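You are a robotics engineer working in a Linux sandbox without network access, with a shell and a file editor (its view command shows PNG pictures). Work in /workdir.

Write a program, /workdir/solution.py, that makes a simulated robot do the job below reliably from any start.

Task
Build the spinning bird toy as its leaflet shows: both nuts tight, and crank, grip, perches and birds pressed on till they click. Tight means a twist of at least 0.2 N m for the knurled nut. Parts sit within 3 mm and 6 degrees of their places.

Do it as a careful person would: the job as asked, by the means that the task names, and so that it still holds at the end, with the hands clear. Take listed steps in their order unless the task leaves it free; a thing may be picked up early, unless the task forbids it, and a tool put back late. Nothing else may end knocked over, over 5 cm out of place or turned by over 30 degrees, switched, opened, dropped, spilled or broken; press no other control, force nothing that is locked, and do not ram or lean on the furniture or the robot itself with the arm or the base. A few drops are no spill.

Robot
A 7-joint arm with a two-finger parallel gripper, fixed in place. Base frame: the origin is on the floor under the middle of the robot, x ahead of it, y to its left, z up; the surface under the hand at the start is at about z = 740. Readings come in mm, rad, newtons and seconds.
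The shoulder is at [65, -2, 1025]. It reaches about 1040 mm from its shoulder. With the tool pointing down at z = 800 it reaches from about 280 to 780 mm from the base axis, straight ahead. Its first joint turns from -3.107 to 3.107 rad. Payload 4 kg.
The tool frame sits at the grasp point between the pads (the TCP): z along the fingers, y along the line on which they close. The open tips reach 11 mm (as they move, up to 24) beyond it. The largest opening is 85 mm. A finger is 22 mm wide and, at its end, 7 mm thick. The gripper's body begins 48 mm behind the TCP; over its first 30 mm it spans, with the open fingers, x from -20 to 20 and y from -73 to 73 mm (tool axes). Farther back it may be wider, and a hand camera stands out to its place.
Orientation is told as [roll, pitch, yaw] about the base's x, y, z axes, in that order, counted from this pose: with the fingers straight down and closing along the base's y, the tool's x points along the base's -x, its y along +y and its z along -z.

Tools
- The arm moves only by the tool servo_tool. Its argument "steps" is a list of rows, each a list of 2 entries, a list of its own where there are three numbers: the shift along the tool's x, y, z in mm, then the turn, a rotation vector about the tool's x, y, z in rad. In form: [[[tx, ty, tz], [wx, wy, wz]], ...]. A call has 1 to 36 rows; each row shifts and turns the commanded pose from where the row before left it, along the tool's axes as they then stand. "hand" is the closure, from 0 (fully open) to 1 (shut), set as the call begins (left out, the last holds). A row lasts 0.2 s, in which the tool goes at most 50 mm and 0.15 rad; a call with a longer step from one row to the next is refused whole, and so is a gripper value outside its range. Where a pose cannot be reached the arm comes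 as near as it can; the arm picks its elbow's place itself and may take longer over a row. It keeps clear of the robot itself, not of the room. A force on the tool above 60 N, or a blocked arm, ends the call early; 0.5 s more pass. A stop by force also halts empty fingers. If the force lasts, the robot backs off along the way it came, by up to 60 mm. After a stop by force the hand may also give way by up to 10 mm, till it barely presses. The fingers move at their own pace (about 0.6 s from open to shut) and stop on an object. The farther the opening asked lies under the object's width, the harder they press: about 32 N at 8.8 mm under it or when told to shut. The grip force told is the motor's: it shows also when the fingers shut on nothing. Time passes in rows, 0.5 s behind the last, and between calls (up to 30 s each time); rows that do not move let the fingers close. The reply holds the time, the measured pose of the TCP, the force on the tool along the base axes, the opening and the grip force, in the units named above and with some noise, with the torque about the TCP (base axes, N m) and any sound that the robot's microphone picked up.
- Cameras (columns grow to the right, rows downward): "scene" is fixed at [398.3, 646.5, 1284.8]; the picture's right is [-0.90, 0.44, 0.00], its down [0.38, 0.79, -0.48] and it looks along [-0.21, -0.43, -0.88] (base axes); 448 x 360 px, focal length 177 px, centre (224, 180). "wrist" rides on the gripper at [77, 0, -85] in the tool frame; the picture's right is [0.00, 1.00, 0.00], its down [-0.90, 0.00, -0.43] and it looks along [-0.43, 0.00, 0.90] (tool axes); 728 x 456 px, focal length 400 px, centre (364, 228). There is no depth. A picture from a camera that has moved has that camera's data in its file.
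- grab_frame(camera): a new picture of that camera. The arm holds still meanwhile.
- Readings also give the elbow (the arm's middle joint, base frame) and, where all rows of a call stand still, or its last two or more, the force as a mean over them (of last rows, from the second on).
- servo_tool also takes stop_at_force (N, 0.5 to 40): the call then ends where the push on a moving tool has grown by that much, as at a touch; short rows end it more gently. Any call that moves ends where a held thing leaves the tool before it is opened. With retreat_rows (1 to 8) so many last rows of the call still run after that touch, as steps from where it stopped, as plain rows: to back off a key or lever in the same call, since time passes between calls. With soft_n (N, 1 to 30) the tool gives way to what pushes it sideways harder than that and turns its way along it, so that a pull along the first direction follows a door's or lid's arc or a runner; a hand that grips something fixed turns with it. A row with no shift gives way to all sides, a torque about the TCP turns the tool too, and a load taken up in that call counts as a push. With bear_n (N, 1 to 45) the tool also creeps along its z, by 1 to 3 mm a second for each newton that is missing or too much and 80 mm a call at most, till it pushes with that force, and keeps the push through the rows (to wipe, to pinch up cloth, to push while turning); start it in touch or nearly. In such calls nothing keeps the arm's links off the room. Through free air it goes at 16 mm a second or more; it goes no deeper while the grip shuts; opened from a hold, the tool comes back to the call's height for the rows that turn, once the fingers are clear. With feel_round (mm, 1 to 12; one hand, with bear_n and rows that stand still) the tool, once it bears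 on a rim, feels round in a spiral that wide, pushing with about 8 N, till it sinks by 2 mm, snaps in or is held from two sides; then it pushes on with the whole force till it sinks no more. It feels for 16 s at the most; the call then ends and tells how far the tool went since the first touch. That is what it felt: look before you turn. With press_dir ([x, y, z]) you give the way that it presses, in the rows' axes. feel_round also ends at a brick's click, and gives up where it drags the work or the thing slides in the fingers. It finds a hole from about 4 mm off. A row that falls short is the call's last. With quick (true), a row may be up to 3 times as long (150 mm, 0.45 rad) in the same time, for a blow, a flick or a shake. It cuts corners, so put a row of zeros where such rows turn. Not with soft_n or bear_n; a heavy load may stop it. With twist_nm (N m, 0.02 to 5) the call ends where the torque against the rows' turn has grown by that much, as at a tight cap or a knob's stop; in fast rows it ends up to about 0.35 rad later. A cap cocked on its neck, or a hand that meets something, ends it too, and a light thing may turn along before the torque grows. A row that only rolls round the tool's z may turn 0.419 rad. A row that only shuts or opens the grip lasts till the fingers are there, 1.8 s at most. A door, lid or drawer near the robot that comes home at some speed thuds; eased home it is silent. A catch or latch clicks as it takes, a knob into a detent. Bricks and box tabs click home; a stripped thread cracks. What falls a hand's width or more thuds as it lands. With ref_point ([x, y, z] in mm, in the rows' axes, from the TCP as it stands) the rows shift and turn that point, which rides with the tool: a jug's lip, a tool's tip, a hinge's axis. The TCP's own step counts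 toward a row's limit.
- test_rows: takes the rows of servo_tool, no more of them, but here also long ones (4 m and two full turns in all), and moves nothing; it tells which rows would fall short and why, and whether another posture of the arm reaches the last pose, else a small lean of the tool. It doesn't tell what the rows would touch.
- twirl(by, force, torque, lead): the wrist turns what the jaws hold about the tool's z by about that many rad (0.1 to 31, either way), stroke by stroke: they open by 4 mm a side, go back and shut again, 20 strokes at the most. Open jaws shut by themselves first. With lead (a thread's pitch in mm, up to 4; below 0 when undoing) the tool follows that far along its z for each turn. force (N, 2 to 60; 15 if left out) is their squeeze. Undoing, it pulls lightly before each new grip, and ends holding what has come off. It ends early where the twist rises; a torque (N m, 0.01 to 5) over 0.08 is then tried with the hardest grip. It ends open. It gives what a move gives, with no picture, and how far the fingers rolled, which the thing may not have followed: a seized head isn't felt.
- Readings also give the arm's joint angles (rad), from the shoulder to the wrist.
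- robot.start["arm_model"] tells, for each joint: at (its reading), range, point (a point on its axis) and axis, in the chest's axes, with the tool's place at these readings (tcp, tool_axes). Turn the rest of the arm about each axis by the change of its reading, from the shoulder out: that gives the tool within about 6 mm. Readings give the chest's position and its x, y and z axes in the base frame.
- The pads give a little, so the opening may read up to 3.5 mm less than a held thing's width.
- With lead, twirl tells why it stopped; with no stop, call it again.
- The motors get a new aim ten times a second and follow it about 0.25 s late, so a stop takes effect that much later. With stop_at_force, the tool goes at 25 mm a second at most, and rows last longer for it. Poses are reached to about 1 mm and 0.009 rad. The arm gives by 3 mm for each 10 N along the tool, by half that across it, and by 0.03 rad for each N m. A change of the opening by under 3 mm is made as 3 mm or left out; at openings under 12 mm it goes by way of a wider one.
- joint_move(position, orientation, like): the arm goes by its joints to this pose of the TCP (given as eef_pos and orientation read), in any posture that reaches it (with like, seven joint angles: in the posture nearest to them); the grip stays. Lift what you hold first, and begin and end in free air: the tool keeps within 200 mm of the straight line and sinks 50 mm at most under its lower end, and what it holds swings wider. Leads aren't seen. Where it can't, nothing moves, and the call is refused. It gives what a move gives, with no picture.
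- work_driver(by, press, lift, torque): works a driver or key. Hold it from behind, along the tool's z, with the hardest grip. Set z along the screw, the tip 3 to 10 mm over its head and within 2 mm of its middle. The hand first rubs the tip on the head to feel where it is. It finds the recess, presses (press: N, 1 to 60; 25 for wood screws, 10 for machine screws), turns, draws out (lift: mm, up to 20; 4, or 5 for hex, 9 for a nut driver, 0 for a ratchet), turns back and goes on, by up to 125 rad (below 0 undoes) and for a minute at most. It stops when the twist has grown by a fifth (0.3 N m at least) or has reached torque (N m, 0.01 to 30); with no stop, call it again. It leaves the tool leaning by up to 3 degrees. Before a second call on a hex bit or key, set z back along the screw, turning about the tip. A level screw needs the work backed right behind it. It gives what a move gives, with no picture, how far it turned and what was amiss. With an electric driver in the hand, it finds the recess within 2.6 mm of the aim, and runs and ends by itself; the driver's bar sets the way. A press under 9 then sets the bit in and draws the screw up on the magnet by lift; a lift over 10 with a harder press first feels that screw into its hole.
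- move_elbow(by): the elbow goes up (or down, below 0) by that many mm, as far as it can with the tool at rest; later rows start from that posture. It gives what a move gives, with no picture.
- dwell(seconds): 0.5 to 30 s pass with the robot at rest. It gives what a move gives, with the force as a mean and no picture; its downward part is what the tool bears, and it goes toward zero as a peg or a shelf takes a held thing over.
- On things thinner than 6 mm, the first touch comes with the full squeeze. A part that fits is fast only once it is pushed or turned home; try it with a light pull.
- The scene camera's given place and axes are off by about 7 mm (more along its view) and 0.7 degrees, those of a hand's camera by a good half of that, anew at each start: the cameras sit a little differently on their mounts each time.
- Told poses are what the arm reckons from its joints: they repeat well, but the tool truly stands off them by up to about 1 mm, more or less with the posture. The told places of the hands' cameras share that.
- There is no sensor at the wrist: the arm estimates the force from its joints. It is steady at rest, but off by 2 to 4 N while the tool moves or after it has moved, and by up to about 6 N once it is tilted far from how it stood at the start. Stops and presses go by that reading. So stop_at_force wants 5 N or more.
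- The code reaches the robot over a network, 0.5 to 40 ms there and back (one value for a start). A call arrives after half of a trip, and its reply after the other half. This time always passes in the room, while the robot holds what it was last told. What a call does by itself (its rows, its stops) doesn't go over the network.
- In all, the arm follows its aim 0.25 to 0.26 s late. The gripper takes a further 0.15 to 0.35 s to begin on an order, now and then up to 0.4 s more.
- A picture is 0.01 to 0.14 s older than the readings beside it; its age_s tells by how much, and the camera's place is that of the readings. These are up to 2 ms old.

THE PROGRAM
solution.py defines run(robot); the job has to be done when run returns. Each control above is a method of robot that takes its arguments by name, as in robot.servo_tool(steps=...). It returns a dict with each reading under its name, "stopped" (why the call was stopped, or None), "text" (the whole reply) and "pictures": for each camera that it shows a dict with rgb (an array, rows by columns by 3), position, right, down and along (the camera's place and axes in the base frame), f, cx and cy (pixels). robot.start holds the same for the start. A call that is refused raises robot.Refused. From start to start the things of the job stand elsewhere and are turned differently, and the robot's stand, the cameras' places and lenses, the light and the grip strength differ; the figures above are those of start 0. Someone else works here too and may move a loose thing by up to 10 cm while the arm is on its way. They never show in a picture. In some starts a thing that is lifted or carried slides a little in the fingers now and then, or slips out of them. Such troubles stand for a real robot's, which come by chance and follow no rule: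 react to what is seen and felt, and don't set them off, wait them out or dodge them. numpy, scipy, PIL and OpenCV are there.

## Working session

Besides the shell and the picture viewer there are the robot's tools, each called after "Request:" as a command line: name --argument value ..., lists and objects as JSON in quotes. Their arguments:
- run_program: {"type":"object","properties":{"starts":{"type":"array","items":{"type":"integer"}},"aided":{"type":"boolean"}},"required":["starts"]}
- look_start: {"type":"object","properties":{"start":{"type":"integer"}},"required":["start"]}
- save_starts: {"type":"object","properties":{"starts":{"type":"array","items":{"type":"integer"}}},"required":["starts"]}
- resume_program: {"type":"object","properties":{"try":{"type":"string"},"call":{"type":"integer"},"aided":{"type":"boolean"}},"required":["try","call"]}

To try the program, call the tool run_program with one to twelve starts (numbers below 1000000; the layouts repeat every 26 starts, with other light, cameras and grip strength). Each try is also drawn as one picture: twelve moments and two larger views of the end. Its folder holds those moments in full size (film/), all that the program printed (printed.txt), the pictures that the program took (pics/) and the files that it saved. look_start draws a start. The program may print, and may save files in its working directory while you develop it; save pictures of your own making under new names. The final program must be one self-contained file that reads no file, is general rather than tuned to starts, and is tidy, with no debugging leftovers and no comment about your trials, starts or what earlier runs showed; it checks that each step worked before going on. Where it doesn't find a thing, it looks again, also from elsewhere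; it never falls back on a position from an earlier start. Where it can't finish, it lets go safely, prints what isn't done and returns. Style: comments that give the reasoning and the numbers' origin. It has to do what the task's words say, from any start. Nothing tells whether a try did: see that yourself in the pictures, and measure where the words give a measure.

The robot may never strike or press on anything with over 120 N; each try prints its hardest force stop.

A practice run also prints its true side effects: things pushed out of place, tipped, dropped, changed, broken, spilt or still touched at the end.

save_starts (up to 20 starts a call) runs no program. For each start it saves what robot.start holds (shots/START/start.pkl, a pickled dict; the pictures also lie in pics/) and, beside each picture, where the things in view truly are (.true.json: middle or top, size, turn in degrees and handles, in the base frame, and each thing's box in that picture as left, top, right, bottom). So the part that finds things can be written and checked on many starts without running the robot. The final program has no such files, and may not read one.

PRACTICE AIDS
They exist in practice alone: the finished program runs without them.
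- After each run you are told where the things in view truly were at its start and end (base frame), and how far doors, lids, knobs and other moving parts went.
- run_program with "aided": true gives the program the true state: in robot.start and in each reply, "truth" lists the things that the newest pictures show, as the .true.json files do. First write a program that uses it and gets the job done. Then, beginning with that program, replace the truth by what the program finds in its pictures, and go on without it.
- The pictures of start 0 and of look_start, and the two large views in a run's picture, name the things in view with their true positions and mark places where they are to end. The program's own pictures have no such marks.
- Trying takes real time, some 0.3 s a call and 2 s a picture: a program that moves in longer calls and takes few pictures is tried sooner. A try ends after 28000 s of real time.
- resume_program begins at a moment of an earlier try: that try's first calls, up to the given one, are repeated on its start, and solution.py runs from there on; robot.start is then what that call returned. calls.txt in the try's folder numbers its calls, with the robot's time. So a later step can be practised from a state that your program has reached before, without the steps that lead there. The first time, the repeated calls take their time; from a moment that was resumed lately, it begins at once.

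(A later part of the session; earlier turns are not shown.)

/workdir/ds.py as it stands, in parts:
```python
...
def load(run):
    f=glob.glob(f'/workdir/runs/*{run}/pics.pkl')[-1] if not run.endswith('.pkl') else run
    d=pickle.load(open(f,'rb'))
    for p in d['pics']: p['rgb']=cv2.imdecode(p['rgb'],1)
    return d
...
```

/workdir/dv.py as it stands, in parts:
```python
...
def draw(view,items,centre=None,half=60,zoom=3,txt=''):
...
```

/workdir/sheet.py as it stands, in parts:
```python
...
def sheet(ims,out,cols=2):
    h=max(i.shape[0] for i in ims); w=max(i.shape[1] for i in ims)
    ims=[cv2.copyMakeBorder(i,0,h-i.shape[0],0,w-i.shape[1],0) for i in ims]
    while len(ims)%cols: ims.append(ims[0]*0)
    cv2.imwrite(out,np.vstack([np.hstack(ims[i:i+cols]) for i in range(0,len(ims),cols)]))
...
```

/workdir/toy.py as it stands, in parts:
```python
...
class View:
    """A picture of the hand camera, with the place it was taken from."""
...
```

```bash
cd /workdir; cat src/p4_vision.py src/p5_room.py
```

```text
# ----------------------------------------------------------------------------------------------
# Pictures: colours, outlines, and fitting a shape's outline to the edges seen
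# ----------------------------------------------------------------------------------------------

# Hue from, hue to (degrees) and least saturation of each material, after white balance.
COLOURS = {"red": (-20, 10, 0.36), "brown": (9, 30, 0.24), "wood": (22, 39, 0.27),
           "yellow": (38, 60, 0.45), "green": (80, 150, 0.22), "blue": (198, 240, 0.34),
           "orange": (14, 36, 0.55), "brass": (33, 60, 0.45)}


def hue_and_saturation(rgb):
    r, g, b = np.moveaxis(rgb, -1, 0)
    top = np.maximum(np.maximum(r, g), b)
    hue = np.degrees(np.arctan2(np.sqrt(3) * (g - b), 2 * r - g - b))
    # The 12 grey levels added keep the grain of dark pixels from passing for colour.
    return hue, (top - np.minimum(np.minimum(r, g), b)) / (top + 12)


def likeness(hue, saturation, colour):
    """From 0 to 1: how well pixels match a material's colour."""
    first, last, least = COLOURS[colour]
    inside = (last - first) / 2 - np.abs(wrap(hue - (first + last) / 2, 360))
    return np.clip(0.5 + inside / 6, 0, 1) * np.clip(0.5 + (saturation - least) / 0.16, 0, 1)


class View:
    """A picture of the hand camera, with the place it was taken from."""

    def __init__(self, picture, width, mount_error=np.eye(4)):
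        rgb = cv2.GaussianBlur(picture["rgb"].astype(np.float32), (0, 0), 0.6)
        # Board and table are all but grey and fill most pictures: they give the white balance.
        sample = rgb[::4, ::4].reshape(-1, 3)
        sample = sample[(sample.min(1) > 35) & (sample.max(1) < 250)]
        tints = sample / sample.mean(1, keepdims=True)
        cast = np.ones(3)
        for allowed in (0.14, 0.07):
            grey = tints[np.abs(tints - cast).max(1) < allowed]
            cast = np.median(grey, axis=0) if len(grey) > 300 else cast
        self.rgb = rgb / cast.astype(np.float32)
        axes = np.c_[picture["right"], picture["down"], picture["along"]]
        self.told = pose(picture["position"], Rotation.from_matrix(axes).as_matrix())
        self.focal = picture["f"]
        self.centre = np.array([picture["cx"], picture["cy"]]) - 0.5
        self.size = np.array(rgb.shape[1::-1])
        self.tool = self.told @ inv(MOUNT)
        low, high = hand_boxes(width)
        self.fingers = Shape([("black", a + CORNERS * (b - a)) for a, b in zip(low[:8], high[:8])])
        self.masks = {}
        self.correct(mount_error)

    def correct(self, mount_error):
        self.camera = self.told @ mount_error
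        self.eye = self.camera[:3, 3]

    def project(self, points):
        local = (points - self.eye) @ self.camera[:3, :3]
        return local[..., :2] / np.maximum(local[..., 2:], 1e-3) * self.focal + self.centre

    def rays(self, pixels):
        flat = (np.asarray(pixels, float) - self.centre) / self.focal
        return unit(np.insert(flat, 2, 1.0, axis=-1)) @ self.camera[:3, :3].T

    def on_plane(self, pixels, z):
        rays = self.rays(pixels)
        return self.eye + rays * (z - self.eye[2]) / np.minimum(rays[..., 2:], -1e-3)

    def inside(self, pixels, margin=2):
        return np.all((pixels > margin) & (pixels < self.size - 1 - margin), axis=-1)

    def sample(self, pixels, image=None):
        grid = np.asarray(pixels, np.float32)
        return cv2.remap(self.rgb if image is None else image, grid[..., 0], grid[..., 1],
                         cv2.INTER_LINEAR, borderMode=cv2.BORDER_REPLICATE)

    def blocked(self, rays, distances, others=()):
        """Whether the fingers, or other (shape, pose), lie on these rays before the distances."""
        hidden = np.zeros(len(rays), bool)
        for shape, place in [(self.fingers, self.tool), *others]:
            eye, local = carry(inv(place), self.eye), rays @ place[:3, :3]
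            near = length(np.cross(shape.middle - eye, local)) < shape.radius
            if near.any():
                hidden[near] |= shape.hits(eye, local[near]).min(axis=1) < distances[near]
        return hidden


def outline(shape, place, view, others=(), spacing=2.5):
    """The visible outline: points (shape's frame), outward normals (pixels), colours inside."""
    points, normals, owners = [], [], []
    loops = []
    for index, (_, corners) in enumerate(shape.pieces):
        pixels = view.project(carry(place, corners))
        order = cv2.convexHull(pixels.astype(np.float32), returnPoints=False)[:, 0]
        loops.append((index, corners[order], pixels[order], 1))
    eye = carry(inv(place), view.eye)
    for index, (_, x, z, radius) in enumerate(shape.circles, len(shape.pieces)):
        corners = circle(abs(radius), z, x, 48)
        if eye[2] - z > 0.2 * length(eye - [x, 0, z]):
            loops.append((index, corners, view.project(carry(place, corners)), np.sign(radius)))
    for index, corners, pixels, side in loops:
        edges = np.roll(pixels, -1, axis=0) - pixels
        side = side * np.sign(np.sum(pixels[:, 0] * edges[:, 1] - pixels[:, 1] * edges[:, 0]))
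        run = np.r_[0, np.cumsum(length(edges))]
        at = np.arange(spacing / 2, min(run[-1], 4000), spacing)
        edge = np.searchsorted(run, at) - 1
        share = ((at - run[edge]) / (run[edge + 1] - run[edge]))[:, None]
        points.append(corners[edge] * (1 - share) + corners[(edge + 1) % len(corners)] * share)
        normals.append(side * unit(edges[edge, ::-1] * [1, -1]))
        owners.append(np.full(len(at), index))
    points, normals, owners = np.vstack(points), np.vstack(normals), np.concatenate(owners)
    colours = np.array([p[0] for p in shape.pieces] + [c[0] for c in shape.circles])
    # An edge shows where the ray just outside it meets nothing nearer, nor the same colour.
    pixels = view.project(carry(place, points))
    rays, distances = view.rays(pixels + 1.5 * normals), length(points - eye)
    met = shape.hits(eye, rays @ place[:3, :3])
    count = len(shape.pieces)
    on_face = owners >= count
    alike = (colours[:count] == colours[owners, None]) & ~on_face[:, None]
    hides = (met < distances[:, None] - np.where(on_face, 3.0, -1.0)[:, None]) | (alike & (met < 1e9))
    hides[np.flatnonzero(~on_face), owners[~on_face]] = False
    shown = ~hides.any(axis=1) & view.inside(pixels, 4) & ~view.blocked(rays, distances, others)
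    return points[shown], normals[shown], colours[owners[shown]]


def find_edges(view, pixels, normals, colours, reach):
    """How far along each normal the colour ends (pixels), and how surely (0 to 1)."""
    steps = np.arange(-reach - 4, reach + 4.01, 0.5)
    rgb = view.sample(pixels[:, None] + normals[:, None] * steps[:, None])
    hue, saturation = hue_and_saturation(rgb)
    drop = np.zeros((len(pixels), len(steps) - 16))
    for colour in np.unique(colours):
        rows = colours == colour
        if colour in COLOURS:
            total = np.cumsum(likeness(hue[rows], saturation[rows], colour), axis=1)
            drop[rows] = (total[:, 7:-9] - total[:, 2:-14] - total[:, 13:-3] + total[:, 8:-8]) / 5
        else:    # bare metal has no colour of its own: a step of 15 % in brightness is a sure edge
            light = np.log(rgb[rows].mean(axis=2) + 10)
            step = np.abs(light[:, 10:-6] - light[:, 6:-10])
            drop[rows] = step / (step + 0.08)
    offsets = steps[8:-8]
    best = np.argmax(drop * (1 - 0.4 * (offsets / reach) ** 2), axis=1)
    rows = np.arange(len(pixels))
    sure = np.clip((drop[rows, best] - 0.15) / 0.4, 0, 1)
    # The colour test only finds the pixel; the edge lies where the mix of both sides is steepest.
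    window = rgb[rows[:, None], best[:, None] + np.arange(3, 14)]
    mix = np.sum(window * unit(window[:, :2].sum(1) - window[:, -2:].sum(1))[:, None], axis=2)
    slope = np.maximum(mix[:, :-2] - mix[:, 2:], 0) ** 2 + 1e-6
    return offsets[best] + slope @ np.arange(-2, 2.01, 0.5) / slope.sum(axis=1), sure


def fit(shape, place, views, reaches=(8, 5, 3, 2), others=(), prior=None, spacing=2.5):
    """Moves the shape till its outline lies on the edges in all views.

    prior: (pose, six standard deviations along and about that pose's axes).
    Returns the pose, and the share of the outline that lies on an edge.
    """
    quality = 0.0
    for reach in reaches:
        matches = []
        for view in views:
            points, normals, colours = outline(shape, place, view, others, spacing)
            if len(points):
                pixels = view.project(carry(place, points))
                offsets, sure = find_edges(view, pixels, normals, colours, reach)
                matches.append((view, points, normals, pixels + normals * offsets[:, None], sure))
        if not matches:
            return place, 0.0
        for _ in range(3):
            rows, misses = [], []
            for view, points, normals, found, _ in matches:
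                axes = view.camera[:3, :3].T @ place[:3, :3]
                local = points @ axes.T + (place[:3, 3] - view.eye) @ view.camera[:3, :3]
                flat = local[:, :2] / local[:, 2:]
                pull = np.c_[normals, -np.sum(normals * flat, axis=1)] * view.focal / local[:, 2:] @ axes
                rows.append(np.c_[pull, np.cross(points, pull)])
                misses.append(np.sum((found - flat * view.focal - view.centre) * normals, axis=1))
            rows, misses = np.vstack(rows), np.concatenate(misses)
            sure = np.concatenate([m[4] for m in matches])
            weights = sure / (1 + (misses / (0.25 * reach)) ** 2)
            # Light damping holds still what the outline cannot tell, as the spin of a cylinder.
            normal = rows.T @ (rows * weights[:, None]) + np.diag([0.3] * 3 + [300.0] * 3)
            pull = rows.T @ (weights * misses)
            if prior is not None:    # neighbouring edge points err together: count them as 2 px off
                stiffness = (2.0 / np.asarray(prior[1], float)) ** 2
                back = inv(place) @ prior[0]
                normal += np.diag(stiffness)
                pull += stiffness * np.r_[back[:3, 3], rotvec(back)]
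            step = np.linalg.solve(normal, pull)
            place = place @ pose(step[:3], rot(step[3:]))
        quality = np.mean(sure * np.exp(-(misses / 1.2) ** 2))
    return place, quality


def calibrate(shape, place, views, mount_error):
    """Finds the camera's true seat on the hand, from views of one shape from all round."""
    for reach in (3, 2, 2):
        matches = []
        for view in views:
            view.correct(mount_error)
            own, _ = fit(shape, place, [view], (14, 8, 4) if reach == 3 else (3,),
                         prior=(place, [4, 4, 2, 0.02, 0.02, 0.03]))
            points, normals, colours = outline(shape, own, view)
            if len(points):
                pixels = view.project(carry(own, points))
                offsets, sure = find_edges(view, pixels, normals, colours, reach)
                matches.append((view, points, normals, pixels + normals * offsets[:, None], sure))

        def misses(x):
            seat, at = pose(x[:3], rot(x[3:6] / 200)), place @ pose(x[6:9], rot(x[9:] / 200))
            found = []
            for view, points, normals, pixels, sure in matches:
                view.correct(seat)
                found.append(sure * np.sum((view.project(carry(at, points)) - pixels) * normals, 1))
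            return np.concatenate(found + [0.05 * x])

        start = np.r_[mount_error[:3, 3], rotvec(mount_error) * 200, np.zeros(6)]
        result = least_squares(misses, start, loss="soft_l1", f_scale=0.4)
        x = result.x
        mount_error, place = pose(x[:3], rot(x[3:6] / 200)), place @ pose(x[6:9], rot(x[9:] / 200))
    for view in views:
        view.correct(mount_error)
    return mount_error, place, np.median(np.abs(result.fun))


# ----------------------------------------------------------------------------------------------
# Room for the hand: clearances, ways and places to look from
# ----------------------------------------------------------------------------------------------

def tip_reach(width):
    """How far the fingertips lie beyond the TCP: they swing on links 57 mm long."""
    return 11.0 + (np.sqrt(57.1 ** 2 - (37.6 - (OPEN - width) / 2) ** 2) - 43.0) * 13 / 13.9


def hand_boxes(width):
    """The hand as boxes in the tool frame (low corners, high corners); the two pads come first."""
    half, tip = width / 2, tip_reach(width)
    sided = [((-11, half, tip - 38), (11, half + 7, tip)),                    # pad
             ((-9, half + 6, tip - 42), (9, half + 14, tip - 6)),             # finger
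             ((-15, half + 1, tip - 62), (15, half + 27, tip - 35)),          # knuckle
             ((-20, 0, -80), (20, 73 - (OPEN - width) * 0.12, tip - 58))]     # links
    boxes = []
    for low, high in sided:
        boxes += [(low, high), ((low[0], -high[1], low[2]), (high[0], -low[1], high[2]))]
    boxes += [((-38, -48, -150), (38, 48, -78)),          # body
              ((30, -24, -125), (100, 24, -72)),          # hand camera and its bracket
              ((-64, -20, -130), (-30, 20, -78)),         # box opposite the camera
              ((-46, -46, -345), (46, 46, -150)),         # wrist
              ((30, -48, -185), (88, 48, -140))]          # the arm's own camera module
    boxes = np.array(boxes, float)
    return boxes[:, 0], boxes[:, 1]


CORNERS = np.array([[i, j, k] for i in (0, 1) for j in (0, 1) for k in (0, 1)], float)


def box_distances(points, low, high):
    """Signed distance of each point (rows) from each box (columns)."""
    outside = np.maximum(low - points[:, None], points[:, None] - high)
    return length(np.maximum(outside, 0)) + np.minimum(outside.max(axis=2), 0)


class Room:
    """All that the hand must keep clear of: the table, the work board and clouds of points."""

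    def __init__(self):
        self.board = None
        self.clouds = {}

    def on_board(self, points, margin=0.0):
        local = carry(inv(self.board), points)
        return np.all(np.abs(local[..., :2]) < BOARD_HALF + margin, axis=-1)

    def floor(self, points, margin=0.0):
        """The height of the surface under these points."""
        if self.board is None:
            return np.full(np.shape(points)[:-1], TABLE_Z + BOARD_THICK)
        return self.board[2, 3] - BOARD_THICK * ~self.on_board(points, margin)

    def obstacles(self, without=()):
        clouds = [cloud for name, cloud in self.clouds.items() if name not in without]
        return np.vstack(clouds) if clouds else np.zeros((0, 3))

    def clearance(self, tool, width, points, load=None):
        """The least gap to the points, and to the surface below. load: held points, tool frame."""
        low, high = hand_boxes(width)
        corners = carry(tool, low[:, None] + CORNERS * (high - low)[:, None])
        # Pads stay close to the surface; the bulky parts are only known to a few mm.
        slack = np.where(np.arange(len(low)) < 4, 0.0, 4.0)
        above = (corners[..., 2] - self.floor(corners) - slack[:, None]).min()
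        gap = 60.0
        local = carry(inv(tool), points)
        near = local[(np.abs(local[:, :2]).max(axis=1) < 130) & (local[:, 2] < 55)]
        for part, boxes in ((near[near[:, 2] > -100], slice(0, 8)),
                            (near[near[:, 2] < -45], slice(8, None))):
            if len(part):
                gap = min(gap, (box_distances(part, low[boxes], high[boxes]) - slack[boxes]).min())
        # The forearm, 55 mm in radius, only matters for tall things.
        tall = points[points[:, 2] > TABLE_Z + 100]
        wrist, elbow = wrist_of(tool), posture(tool)[2]
        if len(tall):
            share = np.clip((tall - wrist) @ (elbow - wrist) / FOREARM ** 2, 0, 1)
            gap = min(gap, length(tall - wrist - share[:, None] * (elbow - wrist)).min() - 65)
        if load is not None:
            held = carry(tool, load)
            above = min(above, (held[:, 2] - self.floor(held)).min())
            close = local[np.all((local > load.min(0) - 30) & (local < load.max(0) + 30), axis=1)]
            if len(close):
                gap = min(gap, cKDTree(load).query(close)[0].min() - 2)
        return gap, above

    def is_free(self, poses, width, points, margin, load=None):
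        """Whether the hand keeps the margin on its way through the poses."""
        for a, b in zip(poses, poses[1:]):
            distance, angle = apart(a, b)
            count = int(np.ceil(max(distance, angle * 120) / 14)) or 1
            for k in range(1, count + 1):
                if min(self.clearance(between(a, b, k / count), width, points, load)) < margin:
                    return False
        return True


def within_span(tool):
    """The pose, drawn in towards the shoulder if the arm could not stretch that far."""
    out = wrist_of(tool) - SHOULDER
    allowed = np.sqrt(max(724.0 ** 2 - out[2] ** 2, 0))
    return moved(tool, -unit(out * [1, 1, 0]) * max(length(out[:2]) - allowed, 0))


def arc(start, goal, height, spin_by):
    """Up to the height, round the shoulder while the hand turns, and down to the goal."""
    (lean0, spin0), (lean1, _) = lean_and_spin(start), lean_and_spin(goal)
    out0, out1 = wrist_of(start) - SHOULDER, wrist_of(goal) - SHOULDER
    sweep = wrap(heading(out1) - heading(out0))
    z0, z1 = max(start[2, 3], height), max(goal[2, 3], height)
    count = int(max(abs(sweep) / 0.25, abs(spin_by) / 0.58, length(lean1 - lean0) / 0.29)) + 1
    poses = []
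    for share in np.linspace(0, 1, count + 1):
        axes = tool_axes(lean0 + share * (lean1 - lean0), spin0 + share * spin_by)
        radius = length(out0[:2]) * (1 - share) + length(out1[:2]) * share
        at = SHOULDER + radius * level(heading(out0) + share * sweep) + WRIST_TO_TCP * axes[:, 2]
        at[2] = z0 + share * (z1 - z0)
        poses.append(within_span(pose(at, axes)))
    if z1 <= goal[2, 3]:
        poses.pop()
    return poses[int(z0 <= start[2, 3]):] + [goal]


def spins_between(start, goal, joint):
    """The ways to spin from one pose to the other, first the one that suits joint 7 best."""
    spin = wrap(lean_and_spin(goal)[1] - lean_and_spin(start)[1])
    sweep = wrap(heading(wrist_of(goal) - SHOULDER) - heading(wrist_of(start) - SHOULDER))
    options = sorted((spin, spin - TURN, spin + TURN), key=lambda s: abs(joint + s - sweep))
    return [s for s in options[:2] if abs(joint + s - sweep) < 4.4]


def ways(room, start, goal, width, points, load=None, joint=None):
    """Free ways from start to goal, each a list of poses, the lowest first."""
    ends = [min(room.clearance(p, width, points, load)) for p in (start, goal)]
    margin = min(10.0, max(min(ends) - 1, 0.0))
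    lowest = min(start[2, 3], goal[2, 3])
    heights = [lowest] + [h for h in TABLE_Z + np.arange(70, 350, 45) if h > lowest + 20]
    for spin in spins_between(start, goal, last_joint(start) if joint is None else joint):
        for height in heights:
            poses = arc(start, goal, height, spin)
            if room.is_free([start] + poses, width, points, margin, load):
                yield poses
                break


# Hand attitudes to look from: every 15 degrees of spin, upright or leaning in eight directions.
ATTITUDES = np.array([tool_axes(level(towards) * rad(lean), spin)
                      for lean in (0, 15, 30, 45) for spin in rad(np.arange(0, 360, 15))
                      for towards in rad(np.arange(0, 360 if lean else 1, 45))])


def viewpoints(target, distance):
    """Tool poses that show the target from that distance, a little above the picture's middle
    where the fingers never are; also the direction from the target to the camera for each."""
    sight = ATTITUDES @ unit(MOUNT[:3, :3] @ [0, -0.1, 1])
    tools = np.tile(np.eye(4), (len(ATTITUDES), 1, 1))
    tools[:, :3, :3] = ATTITUDES
    tools[:, :3, 3] = target - distance * sight - ATTITUDES @ MOUNT[:3, 3]
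    return tools, -sight
```

```bash
cd /workdir; cat exp/survey.py ds.py dv.py sheet.py t_cal.py build.py tab.py
```

```text
import pickle,time
def truth_cloud(t):
    s=np.array(t['size']); g=np.array(np.meshgrid(*[np.linspace(-a/2,a/2,int(a/12)+2) for a in s])).reshape(3,-1).T
    if t['tilt']>10: g=np.array(np.meshgrid(*[np.linspace(-a,a,5) for a in (s.max()/2,s.max()/2,(t['foot_top_z'][1]-t['foot_top_z'][0])/2)])).reshape(3,-1).T
    if 'leaflet' in t['name']: g=g[g[:,2]<(g[:,1]+96)*1.43-132+15]
    return carry(pose(t['centre'],rot(Z*rad(t['yaw']))),g)
def run(robot):
    np.set_printoptions(precision=2,suppress=True,linewidth=170)
    arm=Arm(robot); room=Room(); pics=[]; T={}; t0=time.time()
    def note(r):
        for t in r.get('truth') or []:
            if 'shorts' in t['name'] or 'size' not in t: continue
            k=t['name']+(str(t['centre']) if 'nut' in t['name'] else ''); T[k]=t
            if 'board' in k: room.board=pose([*t['centre'][:2],750],rot(Z*rad(t['yaw'])))
            else: room.clouds[k]=truth_cloud(t)
    note(robot.start)
    def snap(tag):
        r=robot.grab_frame(camera='wrist'); p=dict(r['pictures']['wrist']); p.update(tag=tag,tool=arm.tool,q=arm.joints,truth=r.get('truth'),width=arm.width); note(r)
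        p['rgb']=cv2.imencode('.png',p['rgb'])[1]; pics.append(p)
    def travel(goal):
        for w in ways(room,arm.aim,goal,arm.width,room.obstacles(),joint=arm.joints[6]):
            if arm.reaches(w):
                if not arm.follow(w,rest=1): print('SHORT',arm.reply['text'])
                return True
        return False
    def look(target,dist,tag,want=None,cone=0.3,spin=None):
        tools,back=viewpoints(np.array(target,float),dist)
        cost=np.array([3*strain(t)**2+(1e3 if strain(t)>0.9 else 0)+apart(t,arm.aim)[0]/300+abs(last_joint(t)-arm.joints[6])*0.3 for t in tools])
        cost+=want(back,tools)
        pts=room.obstacles(); n=0
        for i in np.argsort(cost):
            if cost[i]>500 or n>6: break
            if min(room.clearance(tools[i],OPEN,pts))<12: continue
            n+=1
            if travel(tools[i]): snap(tag); return back[i]
        print('no view',tag)
    azs=rad([70,35,0,-35]) if heading(arm.tool[:3,3])>0.3 else rad([-35,0,35,70])
    for i,az in enumerate(azs):
        g=pose(SHOULDER+level(az)*450+Z*65,tool_axes(np.cross(level(az),Z)*rad(40),az+np.pi))
        if i==0:
            e=Rotation.from_matrix(g[:3,:3]@DOWN).as_euler('xyz')
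            arm.call('joint_move',position=g[:3,3].tolist(),orientation=e.tolist(),like=[az,-0.1,0,1.7,0,0.8,0]); arm.follow([g])
        elif not travel(g): print('no ring',az)
        snap('ring')
    print('ring',arm.reply['time'],arm.joints)
    B=room.board
    us=np.arange(-440,441,110.)
    if length(carry(B,[440,0,0])-arm.tool[:3,3])<length(carry(B,[-440,0,0])-arm.tool[:3,3]): us=us[::-1]
    for u in us:
        look(carry(B,[u,30,0]),340,'survey',lambda b,t:4*angle_between(b,Z)+2*np.abs(t[:,:3,1]@B[:3,0]))
    print('survey',arm.reply['time'],arm.joints)
    def several(c,dist,tag,n,tilt=0.4):
        seen=[]
        for k in range(n):
            b=look(c,dist,tag,lambda b,t:4*abs(angle_between(b,Z)-tilt)+sum(6*np.maximum(0.7-angle_between(b,s),0) for s in seen))
            if b is not None: seen.append(b)
    seen=[]
    c=np.array(T['toy base']['centre'])-[0,0,7]
    for j7,tilt in ((0,0.1),(-1.6,0.5),(-2.4,0.7),(0,0.8),(1.6,0.5),(2.4,0.7)):
        look(c,210,'base',lambda b,t:4*abs(angle_between(b,Z)-tilt)+3*abs(np.array([last_joint(x) for x in t])-j7))
    print('calib',arm.reply['time'],arm.joints)
    todo=[k for k in T if not any(x in k for x in ('base','board','leaflet'))]
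    while todo:
        k=min(todo,key=lambda k:length(np.array(T[k]['centre'])-arm.tool[:3,3])); todo.remove(k)
        several(T[k]['centre'],230 if 'bridge' in k else 200 if T[k]['size'][2]>60 else 160,k,3)
    print('all',arm.reply['time'],arm.joints,time.time()-t0,time.process_time())
    print({k:(t['centre'],t['yaw']) for k,t in T.items() if 'leaflet' in k or 'board' in k})
    pickle.dump(dict(pics=pics,truth=T),open('pics.pkl','wb'))
import pickle,glob,cv2,numpy as np
from sheet import sheet,lab
def load(run):
    f=glob.glob(f'/workdir/runs/*{run}/pics.pkl')[-1] if not run.endswith('.pkl') else run
    d=pickle.load(open(f,'rb'))
    for p in d['pics']: p['rgb']=cv2.imdecode(p['rgb'],1)
    return d
SETS=['009_start100']+[f'010_start{s}' for s in (104,106,112,118,121,123,128,116)]
from toy import *
from ds import *
np.set_printoptions(precision=2,suppress=True,linewidth=190)
def draw(view,items,centre=None,half=60,zoom=3,txt=''):
    im=np.clip(view.rgb[:,:,::-1],0,255).astype(np.uint8)
    if centre is None: x0=y0=0
    else:
        c=view.project(np.array(centre,float)); x0,y0=(np.clip(c,half,view.size-half)-half).astype(int); im=im[y0:y0+2*half,x0:x0+2*half]
    im=cv2.resize(im,None,fx=zoom,fy=zoom,interpolation=cv2.INTER_CUBIC)
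    for sh,pl in items:
        p,n,c=outline(sh,pl,view)
        for q in view.project(carry(pl,p)):
            x,y=((q-[x0,y0]+0.5)*zoom-0.5).round().astype(int)
            if 0<=x<im.shape[1] and 0<=y<im.shape[0]: im[y:y+1+(zoom>2),x:x+1+(zoom>2)]=(255,0,255)
    cv2.putText(im,txt,(2,12),0,0.42,(0,255,255),1)
    return im
import pickle,sys,cv2,numpy as np
def sheet(ims,out,cols=2):
    h=max(i.shape[0] for i in ims); w=max(i.shape[1] for i in ims)
    ims=[cv2.copyMakeBorder(i,0,h-i.shape[0],0,w-i.shape[1],0) for i in ims]
    while len(ims)%cols: ims.append(ims[0]*0)
    cv2.imwrite(out,np.vstack([np.hstack(ims[i:i+cols]) for i in range(0,len(ims),cols)]))
def lab(p):
    im=np.ascontiguousarray(p['rgb'][:,:,::-1]).copy(); cv2.putText(im,p.get('tag',''),(5,18),0,0.6,(0,255,255),1); return im
if __name__=='__main__':
    P=pickle.load(open(sys.argv[1]+'/pics.pkl','rb'))
    idx=[int(x) for x in sys.argv[2].split(',')] if len(sys.argv)>2 else range(len(P))
    print([(i,p['tag']) for i,p in enumerate(P)])
    sheet([lab(P[i]) for i in idx],'v/s.png')
from dv import *
import time
RINGS=Shape([('wood',slab(-143,143,42,-16,0,2))]+[('steel',cylinder(2.5,0,18,0.5,x)) for x in (-77.2,-20.4,28.4,77.2)],[(c,x,0,12.9) for c,x in zip(('green','red','yellow','blue'),(-77.2,-20.4,28.4,77.2))])
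RINGS.pieces_=RINGS.pieces
import toy
def only_rings(shape,place,view,others=(),spacing=2.5,o=outline):
    p,n,c=o(shape,place,view,others,spacing); k=~np.isin(c,('wood','steel')); return p[k],n[k],c[k]
toy.outline=only_rings
CAL={}
for s in SETS:
    d=load(s); t=d['truth']['toy base']; t0=time.time()
    V=[View(p,85) for p in d['pics'] if p['tag']=='base']
    B=pose(np.array(t['centre'])-[0,0,7.2],rot(Z*rad(t['yaw'])))
    m,B2,e=calibrate(RINGS,B,V,np.eye(4)); CAL[s]=(m,B2)
    bias=np.array([p['tool'][:3,3]-View(p,85).tool[:3,3] for p in d['pics']])
    print(s,m[:3,3],rotvec(m)*1000,B2[:3,3]-B[:3,3],rotvec(inv(B)@B2)*1000,round(e,3),'bias',bias.mean(0),bias.std(0),round(time.time()-t0,1))
pickle.dump(CAL,open('cal.pkl','wb'))
import glob,sys
code=''.join(open(f).read() for f in sorted(glob.glob('/workdir/src/p*.py')))
open('/workdir/toy.py','w').write(code)
for f in sys.argv[1:]: code+='\n\n'+open(f).read()
open('/workdir/solution.py','w').write(code)
import json,pickle,collections,numpy as np
T=collections.defaultdict(list)
for s in list(range(26))+[26,27,52,78]:
    th=[]
    for c in ('scene','wrist'):
        for t in json.load(open(f'shots/{s}/pics/000_{c}.true.json'))['things']:
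            if not any(u['name']==t['name'] and u['centre']==t['centre'] for u in th): th.append(t)
    for t in th: T[t['name']].append((s,t))
for n,l in T.items():
    print(n, l[0][1]['size'], set(tuple(t['size']) for s,t in l), set(k for s,t in l for k in t))
    print('   ',' | '.join(f"{s}:{int(t['centre'][0])},{int(t['centre'][1])},{int(t['centre'][2])} y{int(t['yaw'])} t{t['tilt']}" for s,t in l))
for s in range(26):
    d=pickle.load(open(f'shots/{s}/start.pkl','rb'))
    print(s,d['eef_pos'],d['joint angles'],d['chest position'],d['pictures']['wrist']['f'],d['pictures']['wrist']['rgb'].shape)
```

```bash
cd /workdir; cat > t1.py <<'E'
from dv import *
d=load('010_start104')
print([(i,p['tag'][:14]) for i,p in enumerate(d['pics'])])
for k,t in d['truth'].items(): print(k,{a:b for a,b in t.items() if a not in('name','box','picture_box')})
E
python3 t1.py; ls runs v; cat start0/pics/000_wrist.json | head -30
```

```text
[(0, 'ring'), (1, 'ring'), (2, 'ring'), (3, 'ring'), (4, 'survey'), (5, 'survey'), (6, 'survey'), (7, 'survey'), (8, 'survey'), (9, 'survey'), (10, 'survey'), (11, 'survey'), (12, 'survey'), (13, 'base'), (14, 'base'), (15, 'base'), (16, 'base'), (17, 'base'), (18, 'base'), (19, 'gear bridge'), (20, 'gear bridge'), (21, 'gear bridge'), (22, 'green crank'), (23, 'green crank'), (24, 'green crank'), (25, 'blue bird'), (26, 'blue bird'), (27, 'blue bird'), (28, 'crank grip'), (29, 'crank grip'), (30, 'crank grip'), (31, 'blue perch'), (32, 'blue perch'), (33, 'blue perch'), (34, 'yellow perch'), (35, 'yellow perch'), (36, 'yellow perch'), (37, 'red perch'), (38, 'red perch'), (39, 'red perch'), (40, 'yellow bird'), (41, 'yellow bird'), (42, 'yellow bird'), (43, 'red bird'), (44, 'red bird'), (45, 'red bird'), (46, 'red gear'), (47, 'red gear'), (48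, 'red gear'), (49, 'green gear'), (50, 'green gear'), (51, 'green gear'), (52, 'knurled nut[20'), (53, 'knurled nut[20'), (54, 'knurled nut[20'), (55, 'yellow gear'), (56, 'yellow gear'), (57, 'yellow gear'), (58, 'knurled nut[25'), (59, 'knurled nut[25'), (60, 'knurled nut[25'), (61, 'blue gear'), (62, 'blue gear'), (63, 'blue gear')]
toy base {'centre': [590.0, 301.0, 778.0], 'size': [286.0, 84.0, 56.0], 'yaw': -78.0, 'tilt': 0, 'foot_top_z': [750.0, 806.0]}
green gear {'centre': [419.0, 562.0, 767.0], 'size': [71.0, 71.0, 37.0], 'yaw': 93.0, 'tilt': 15, 'foot_top_z': [736.0, 798.0]}
red gear {'centre': [507.0, 485.0, 765.0], 'size': [55.0, 55.0, 37.0], 'yaw': 142.0, 'tilt': 16, 'foot_top_z': [739.0, 791.0]}
yellow gear {'centre': [222.0, 412.0, 768.0], 'size': [55.0, 55.0, 37.0], 'yaw': 48.0, 'tilt': 0, 'foot_top_z': [750.0, 787.0]}
blue gear {'centre': [340.0, 305.0, 768.0], 'size': [55.0, 55.0, 37.0], 'yaw': -156.0, 'tilt': 0, 'foot_top_z': [750.0, 787.0]}
gear bridge {'centre': [478.0, 139.0, 761.0], 'size': [282.0, 34.0, 8.0], 'yaw': -45.0, 'tilt': 0, 'foot_top_z': [757.0, 765.0]}
knurled nut[200.0, 482.0, 751.0] {'centre': [200.0, 482.0, 751.0], 'size': [26.0, 26.0, 14.0], 'yaw': 72.0, 'tilt': 46, 'foot_top_z': [734.0, 768.0]}
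knurled nut[255.0, 350.0, 757.0] {'centre': [255.0, 350.0, 757.0], 'size': [26.0, 26.0, 14.0], 'yaw': -168.0, 'tilt': 0, 'foot_top_z': [750.0, 764.0]}
green crank {'centre': [521.0, 23.0, 758.0], 'size': [44.0, 18.0, 31.0], 'yaw': 95.0, 'tilt': 90, 'foot_top_z': [748.0, 769.0]}
crank grip {'centre': [632.0, 68.0, 758.0], 'size': [16.0, 16.0, 24.0], 'yaw': 74.0, 'tilt': 90, 'foot_top_z': [748.0, 768.0]}
red perch {'centre': [764.0, 128.0, 805.0], 'size': [15.0, 15.0, 110.0], 'yaw': -45.0, 'tilt': 0, 'foot_top_z': [750.0, 860.0]}
red bird {'centre': [878.0, 53.0, 759.0], 'size': [46.0, 18.0, 32.0], 'yaw': -11.0, 'tilt': 87, 'foot_top_z': [749.0, 769.0]}
yellow perch {'centre': [711.0, 75.0, 787.0], 'size': [15.0, 15.0, 75.0], 'yaw': -45.0, 'tilt': 0, 'foot_top_z': [750.0, 825.0]}
yellow bird {'centre': [747.0, 204.0, 759.0], 'size': [46.0, 18.0, 32.0], 'yaw': -11.0, 'tilt': 87, 'foot_top_z': [749.0, 769.0]}
blue perch {'centre': [700.0, 33.0, 757.0], 'size': [15.0, 15.0, 40.0], 'yaw': 65.0, 'tilt': 90, 'foot_top_z': [748.0, 766.0]}
blue bird {'centre': [621.0, 24.0, 759.0], 'size': [46.0, 18.0, 32.0], 'yaw': -36.0, 'tilt': 87, 'foot_top_z': [749.0, 769.0]}
grey work board {'centre': [538.0, 199.0, 751.0], 'size': [860.0, 330.0, 23.0], 'yaw': -45.0, 'tilt': 0, 'foot_top_z': [740.0, 763.0]}
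bird toy leaflet {'centre': [783.0, 445.0, 873.0], 'size': [420.0, 193.0, 265.0], 'yaw': -49.0, 'tilt': 0, 'foot_top_z': [740.0, 1005.0]}
runs:
002_start1
004_start18
005_start1
006_start21
007_start15
008_start100
008_start106
009_start100
009_start106
010_start104
010_start106
010_start112
010_start113
010_start114
010_start116
010_start118
010_start121
010_start123
010_start128

v:
l1.png
l2.png
s.png
scene_a.png
scene_b.png
scene_c.png
t.png
{"position": [138.2, 406.3, 1088.3], "right": [-0.0017, 1.0, -0.0007], "down": [0.9023, 0.0018, 0.4311], "along": [0.4311, 0.0001, -0.9023], "f": 399.5, "cx": 364.0, "cy": 228.0, "age_s": 0.034}
```

View /workdir/start0/pics/000_wrist.png

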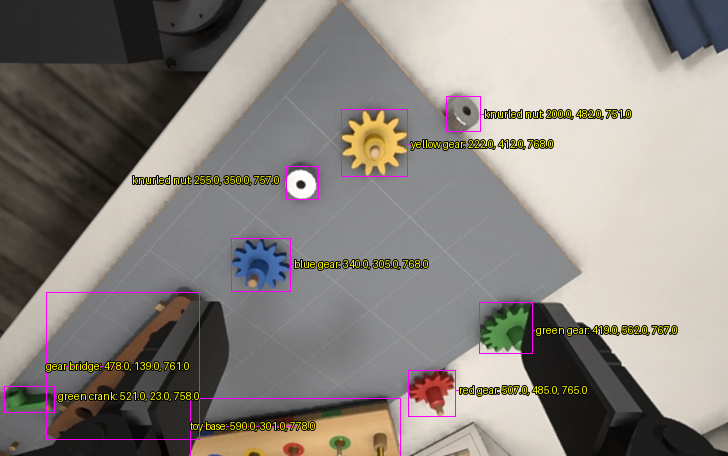

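```bash
cd /workdir; cat > t1.py <<'E'
from dv import *
import sys
cal=pickle.load(open('cal.pkl','rb'))
s=sys.argv[1]
d=load(s)
ims=[]
for p in d['pics']:
    if any(k in p['tag'] for k in sys.argv[2].split(',')):
        v=View(p,85,cal[s][0]); t=d['truth'][p['tag']]
        ims.append(draw(v,[],t['centre'],75,2,p['tag']))
sheet(ims,'v/s.png',6)
E
python3 t1.py 010_start104 "crank,bird,blue perch,green gear,red gear,nut"
```

```text
(no output)
```

View /workdir/v/s.png

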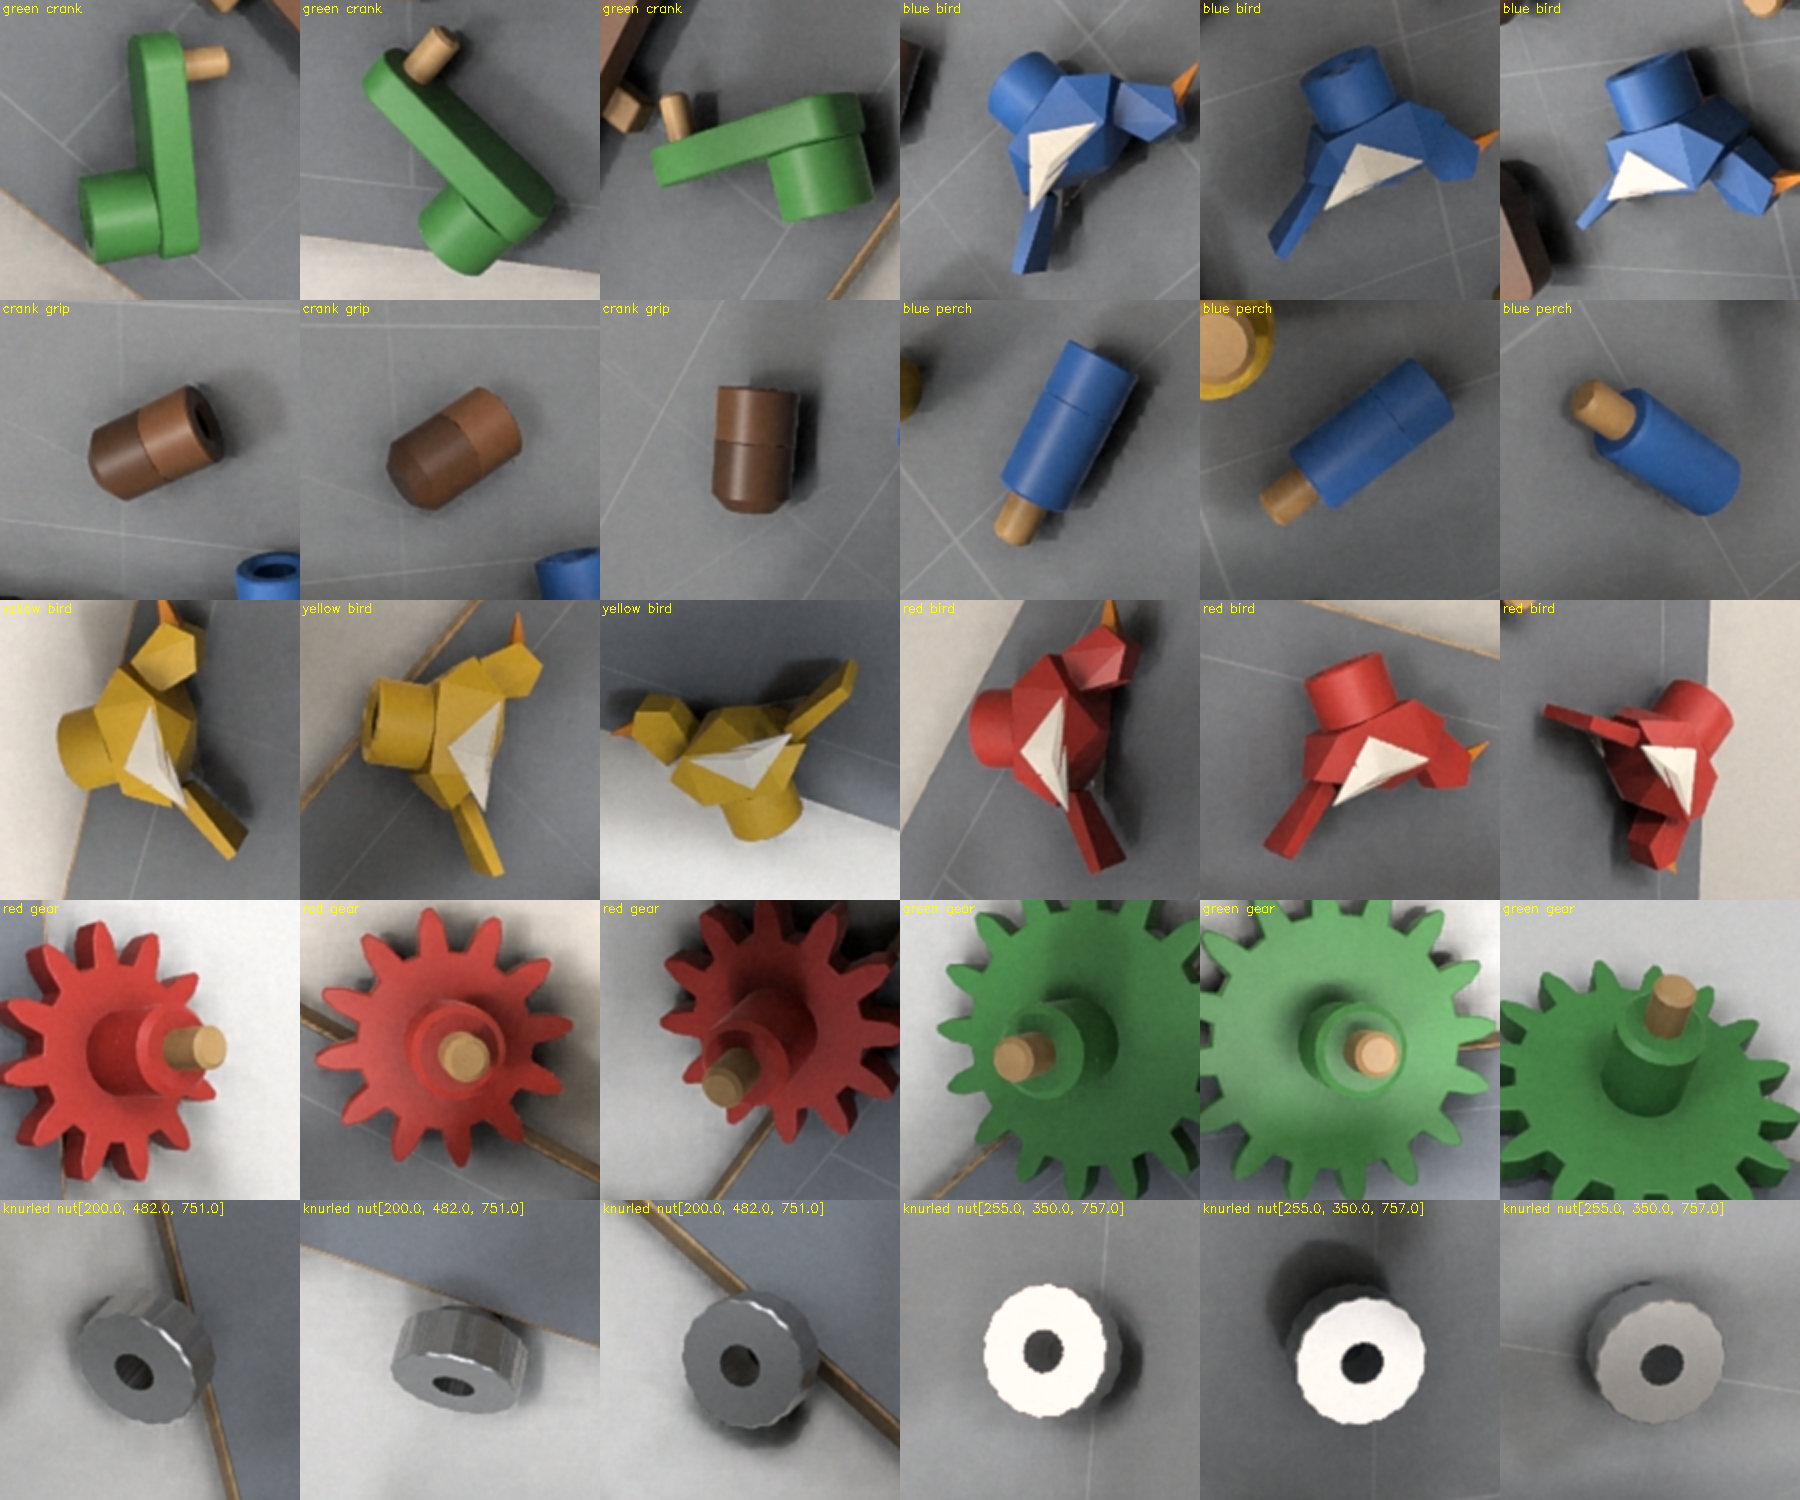

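```bash
cd /workdir; cat > t1.py <<'E'
from dv import *
import sys
cal=pickle.load(open('cal.pkl','rb'))
ims=[]
for s in ['010_start104','010_start118','010_start112']:
  d=load(s)
  for p in d['pics']:
    if 'yellow bird' in p['tag'] or ('red bird' in p['tag'] and s=='010_start118'):
        v=View(p,85,cal[s][0]); t=d['truth'][p['tag']]; v.rgb=p['rgb'].astype(np.float32)
        ims.append(draw(v,[],t['centre'],75,3,p['tag']))
sheet(ims,'v/s.png',4)
d=load('010_start104')
sheet([lab(p) for p in d['pics'] if p['tag']=='base'][:6],'v/t.png',2)
E
python3 t1.py
```

```text
(no output)
```

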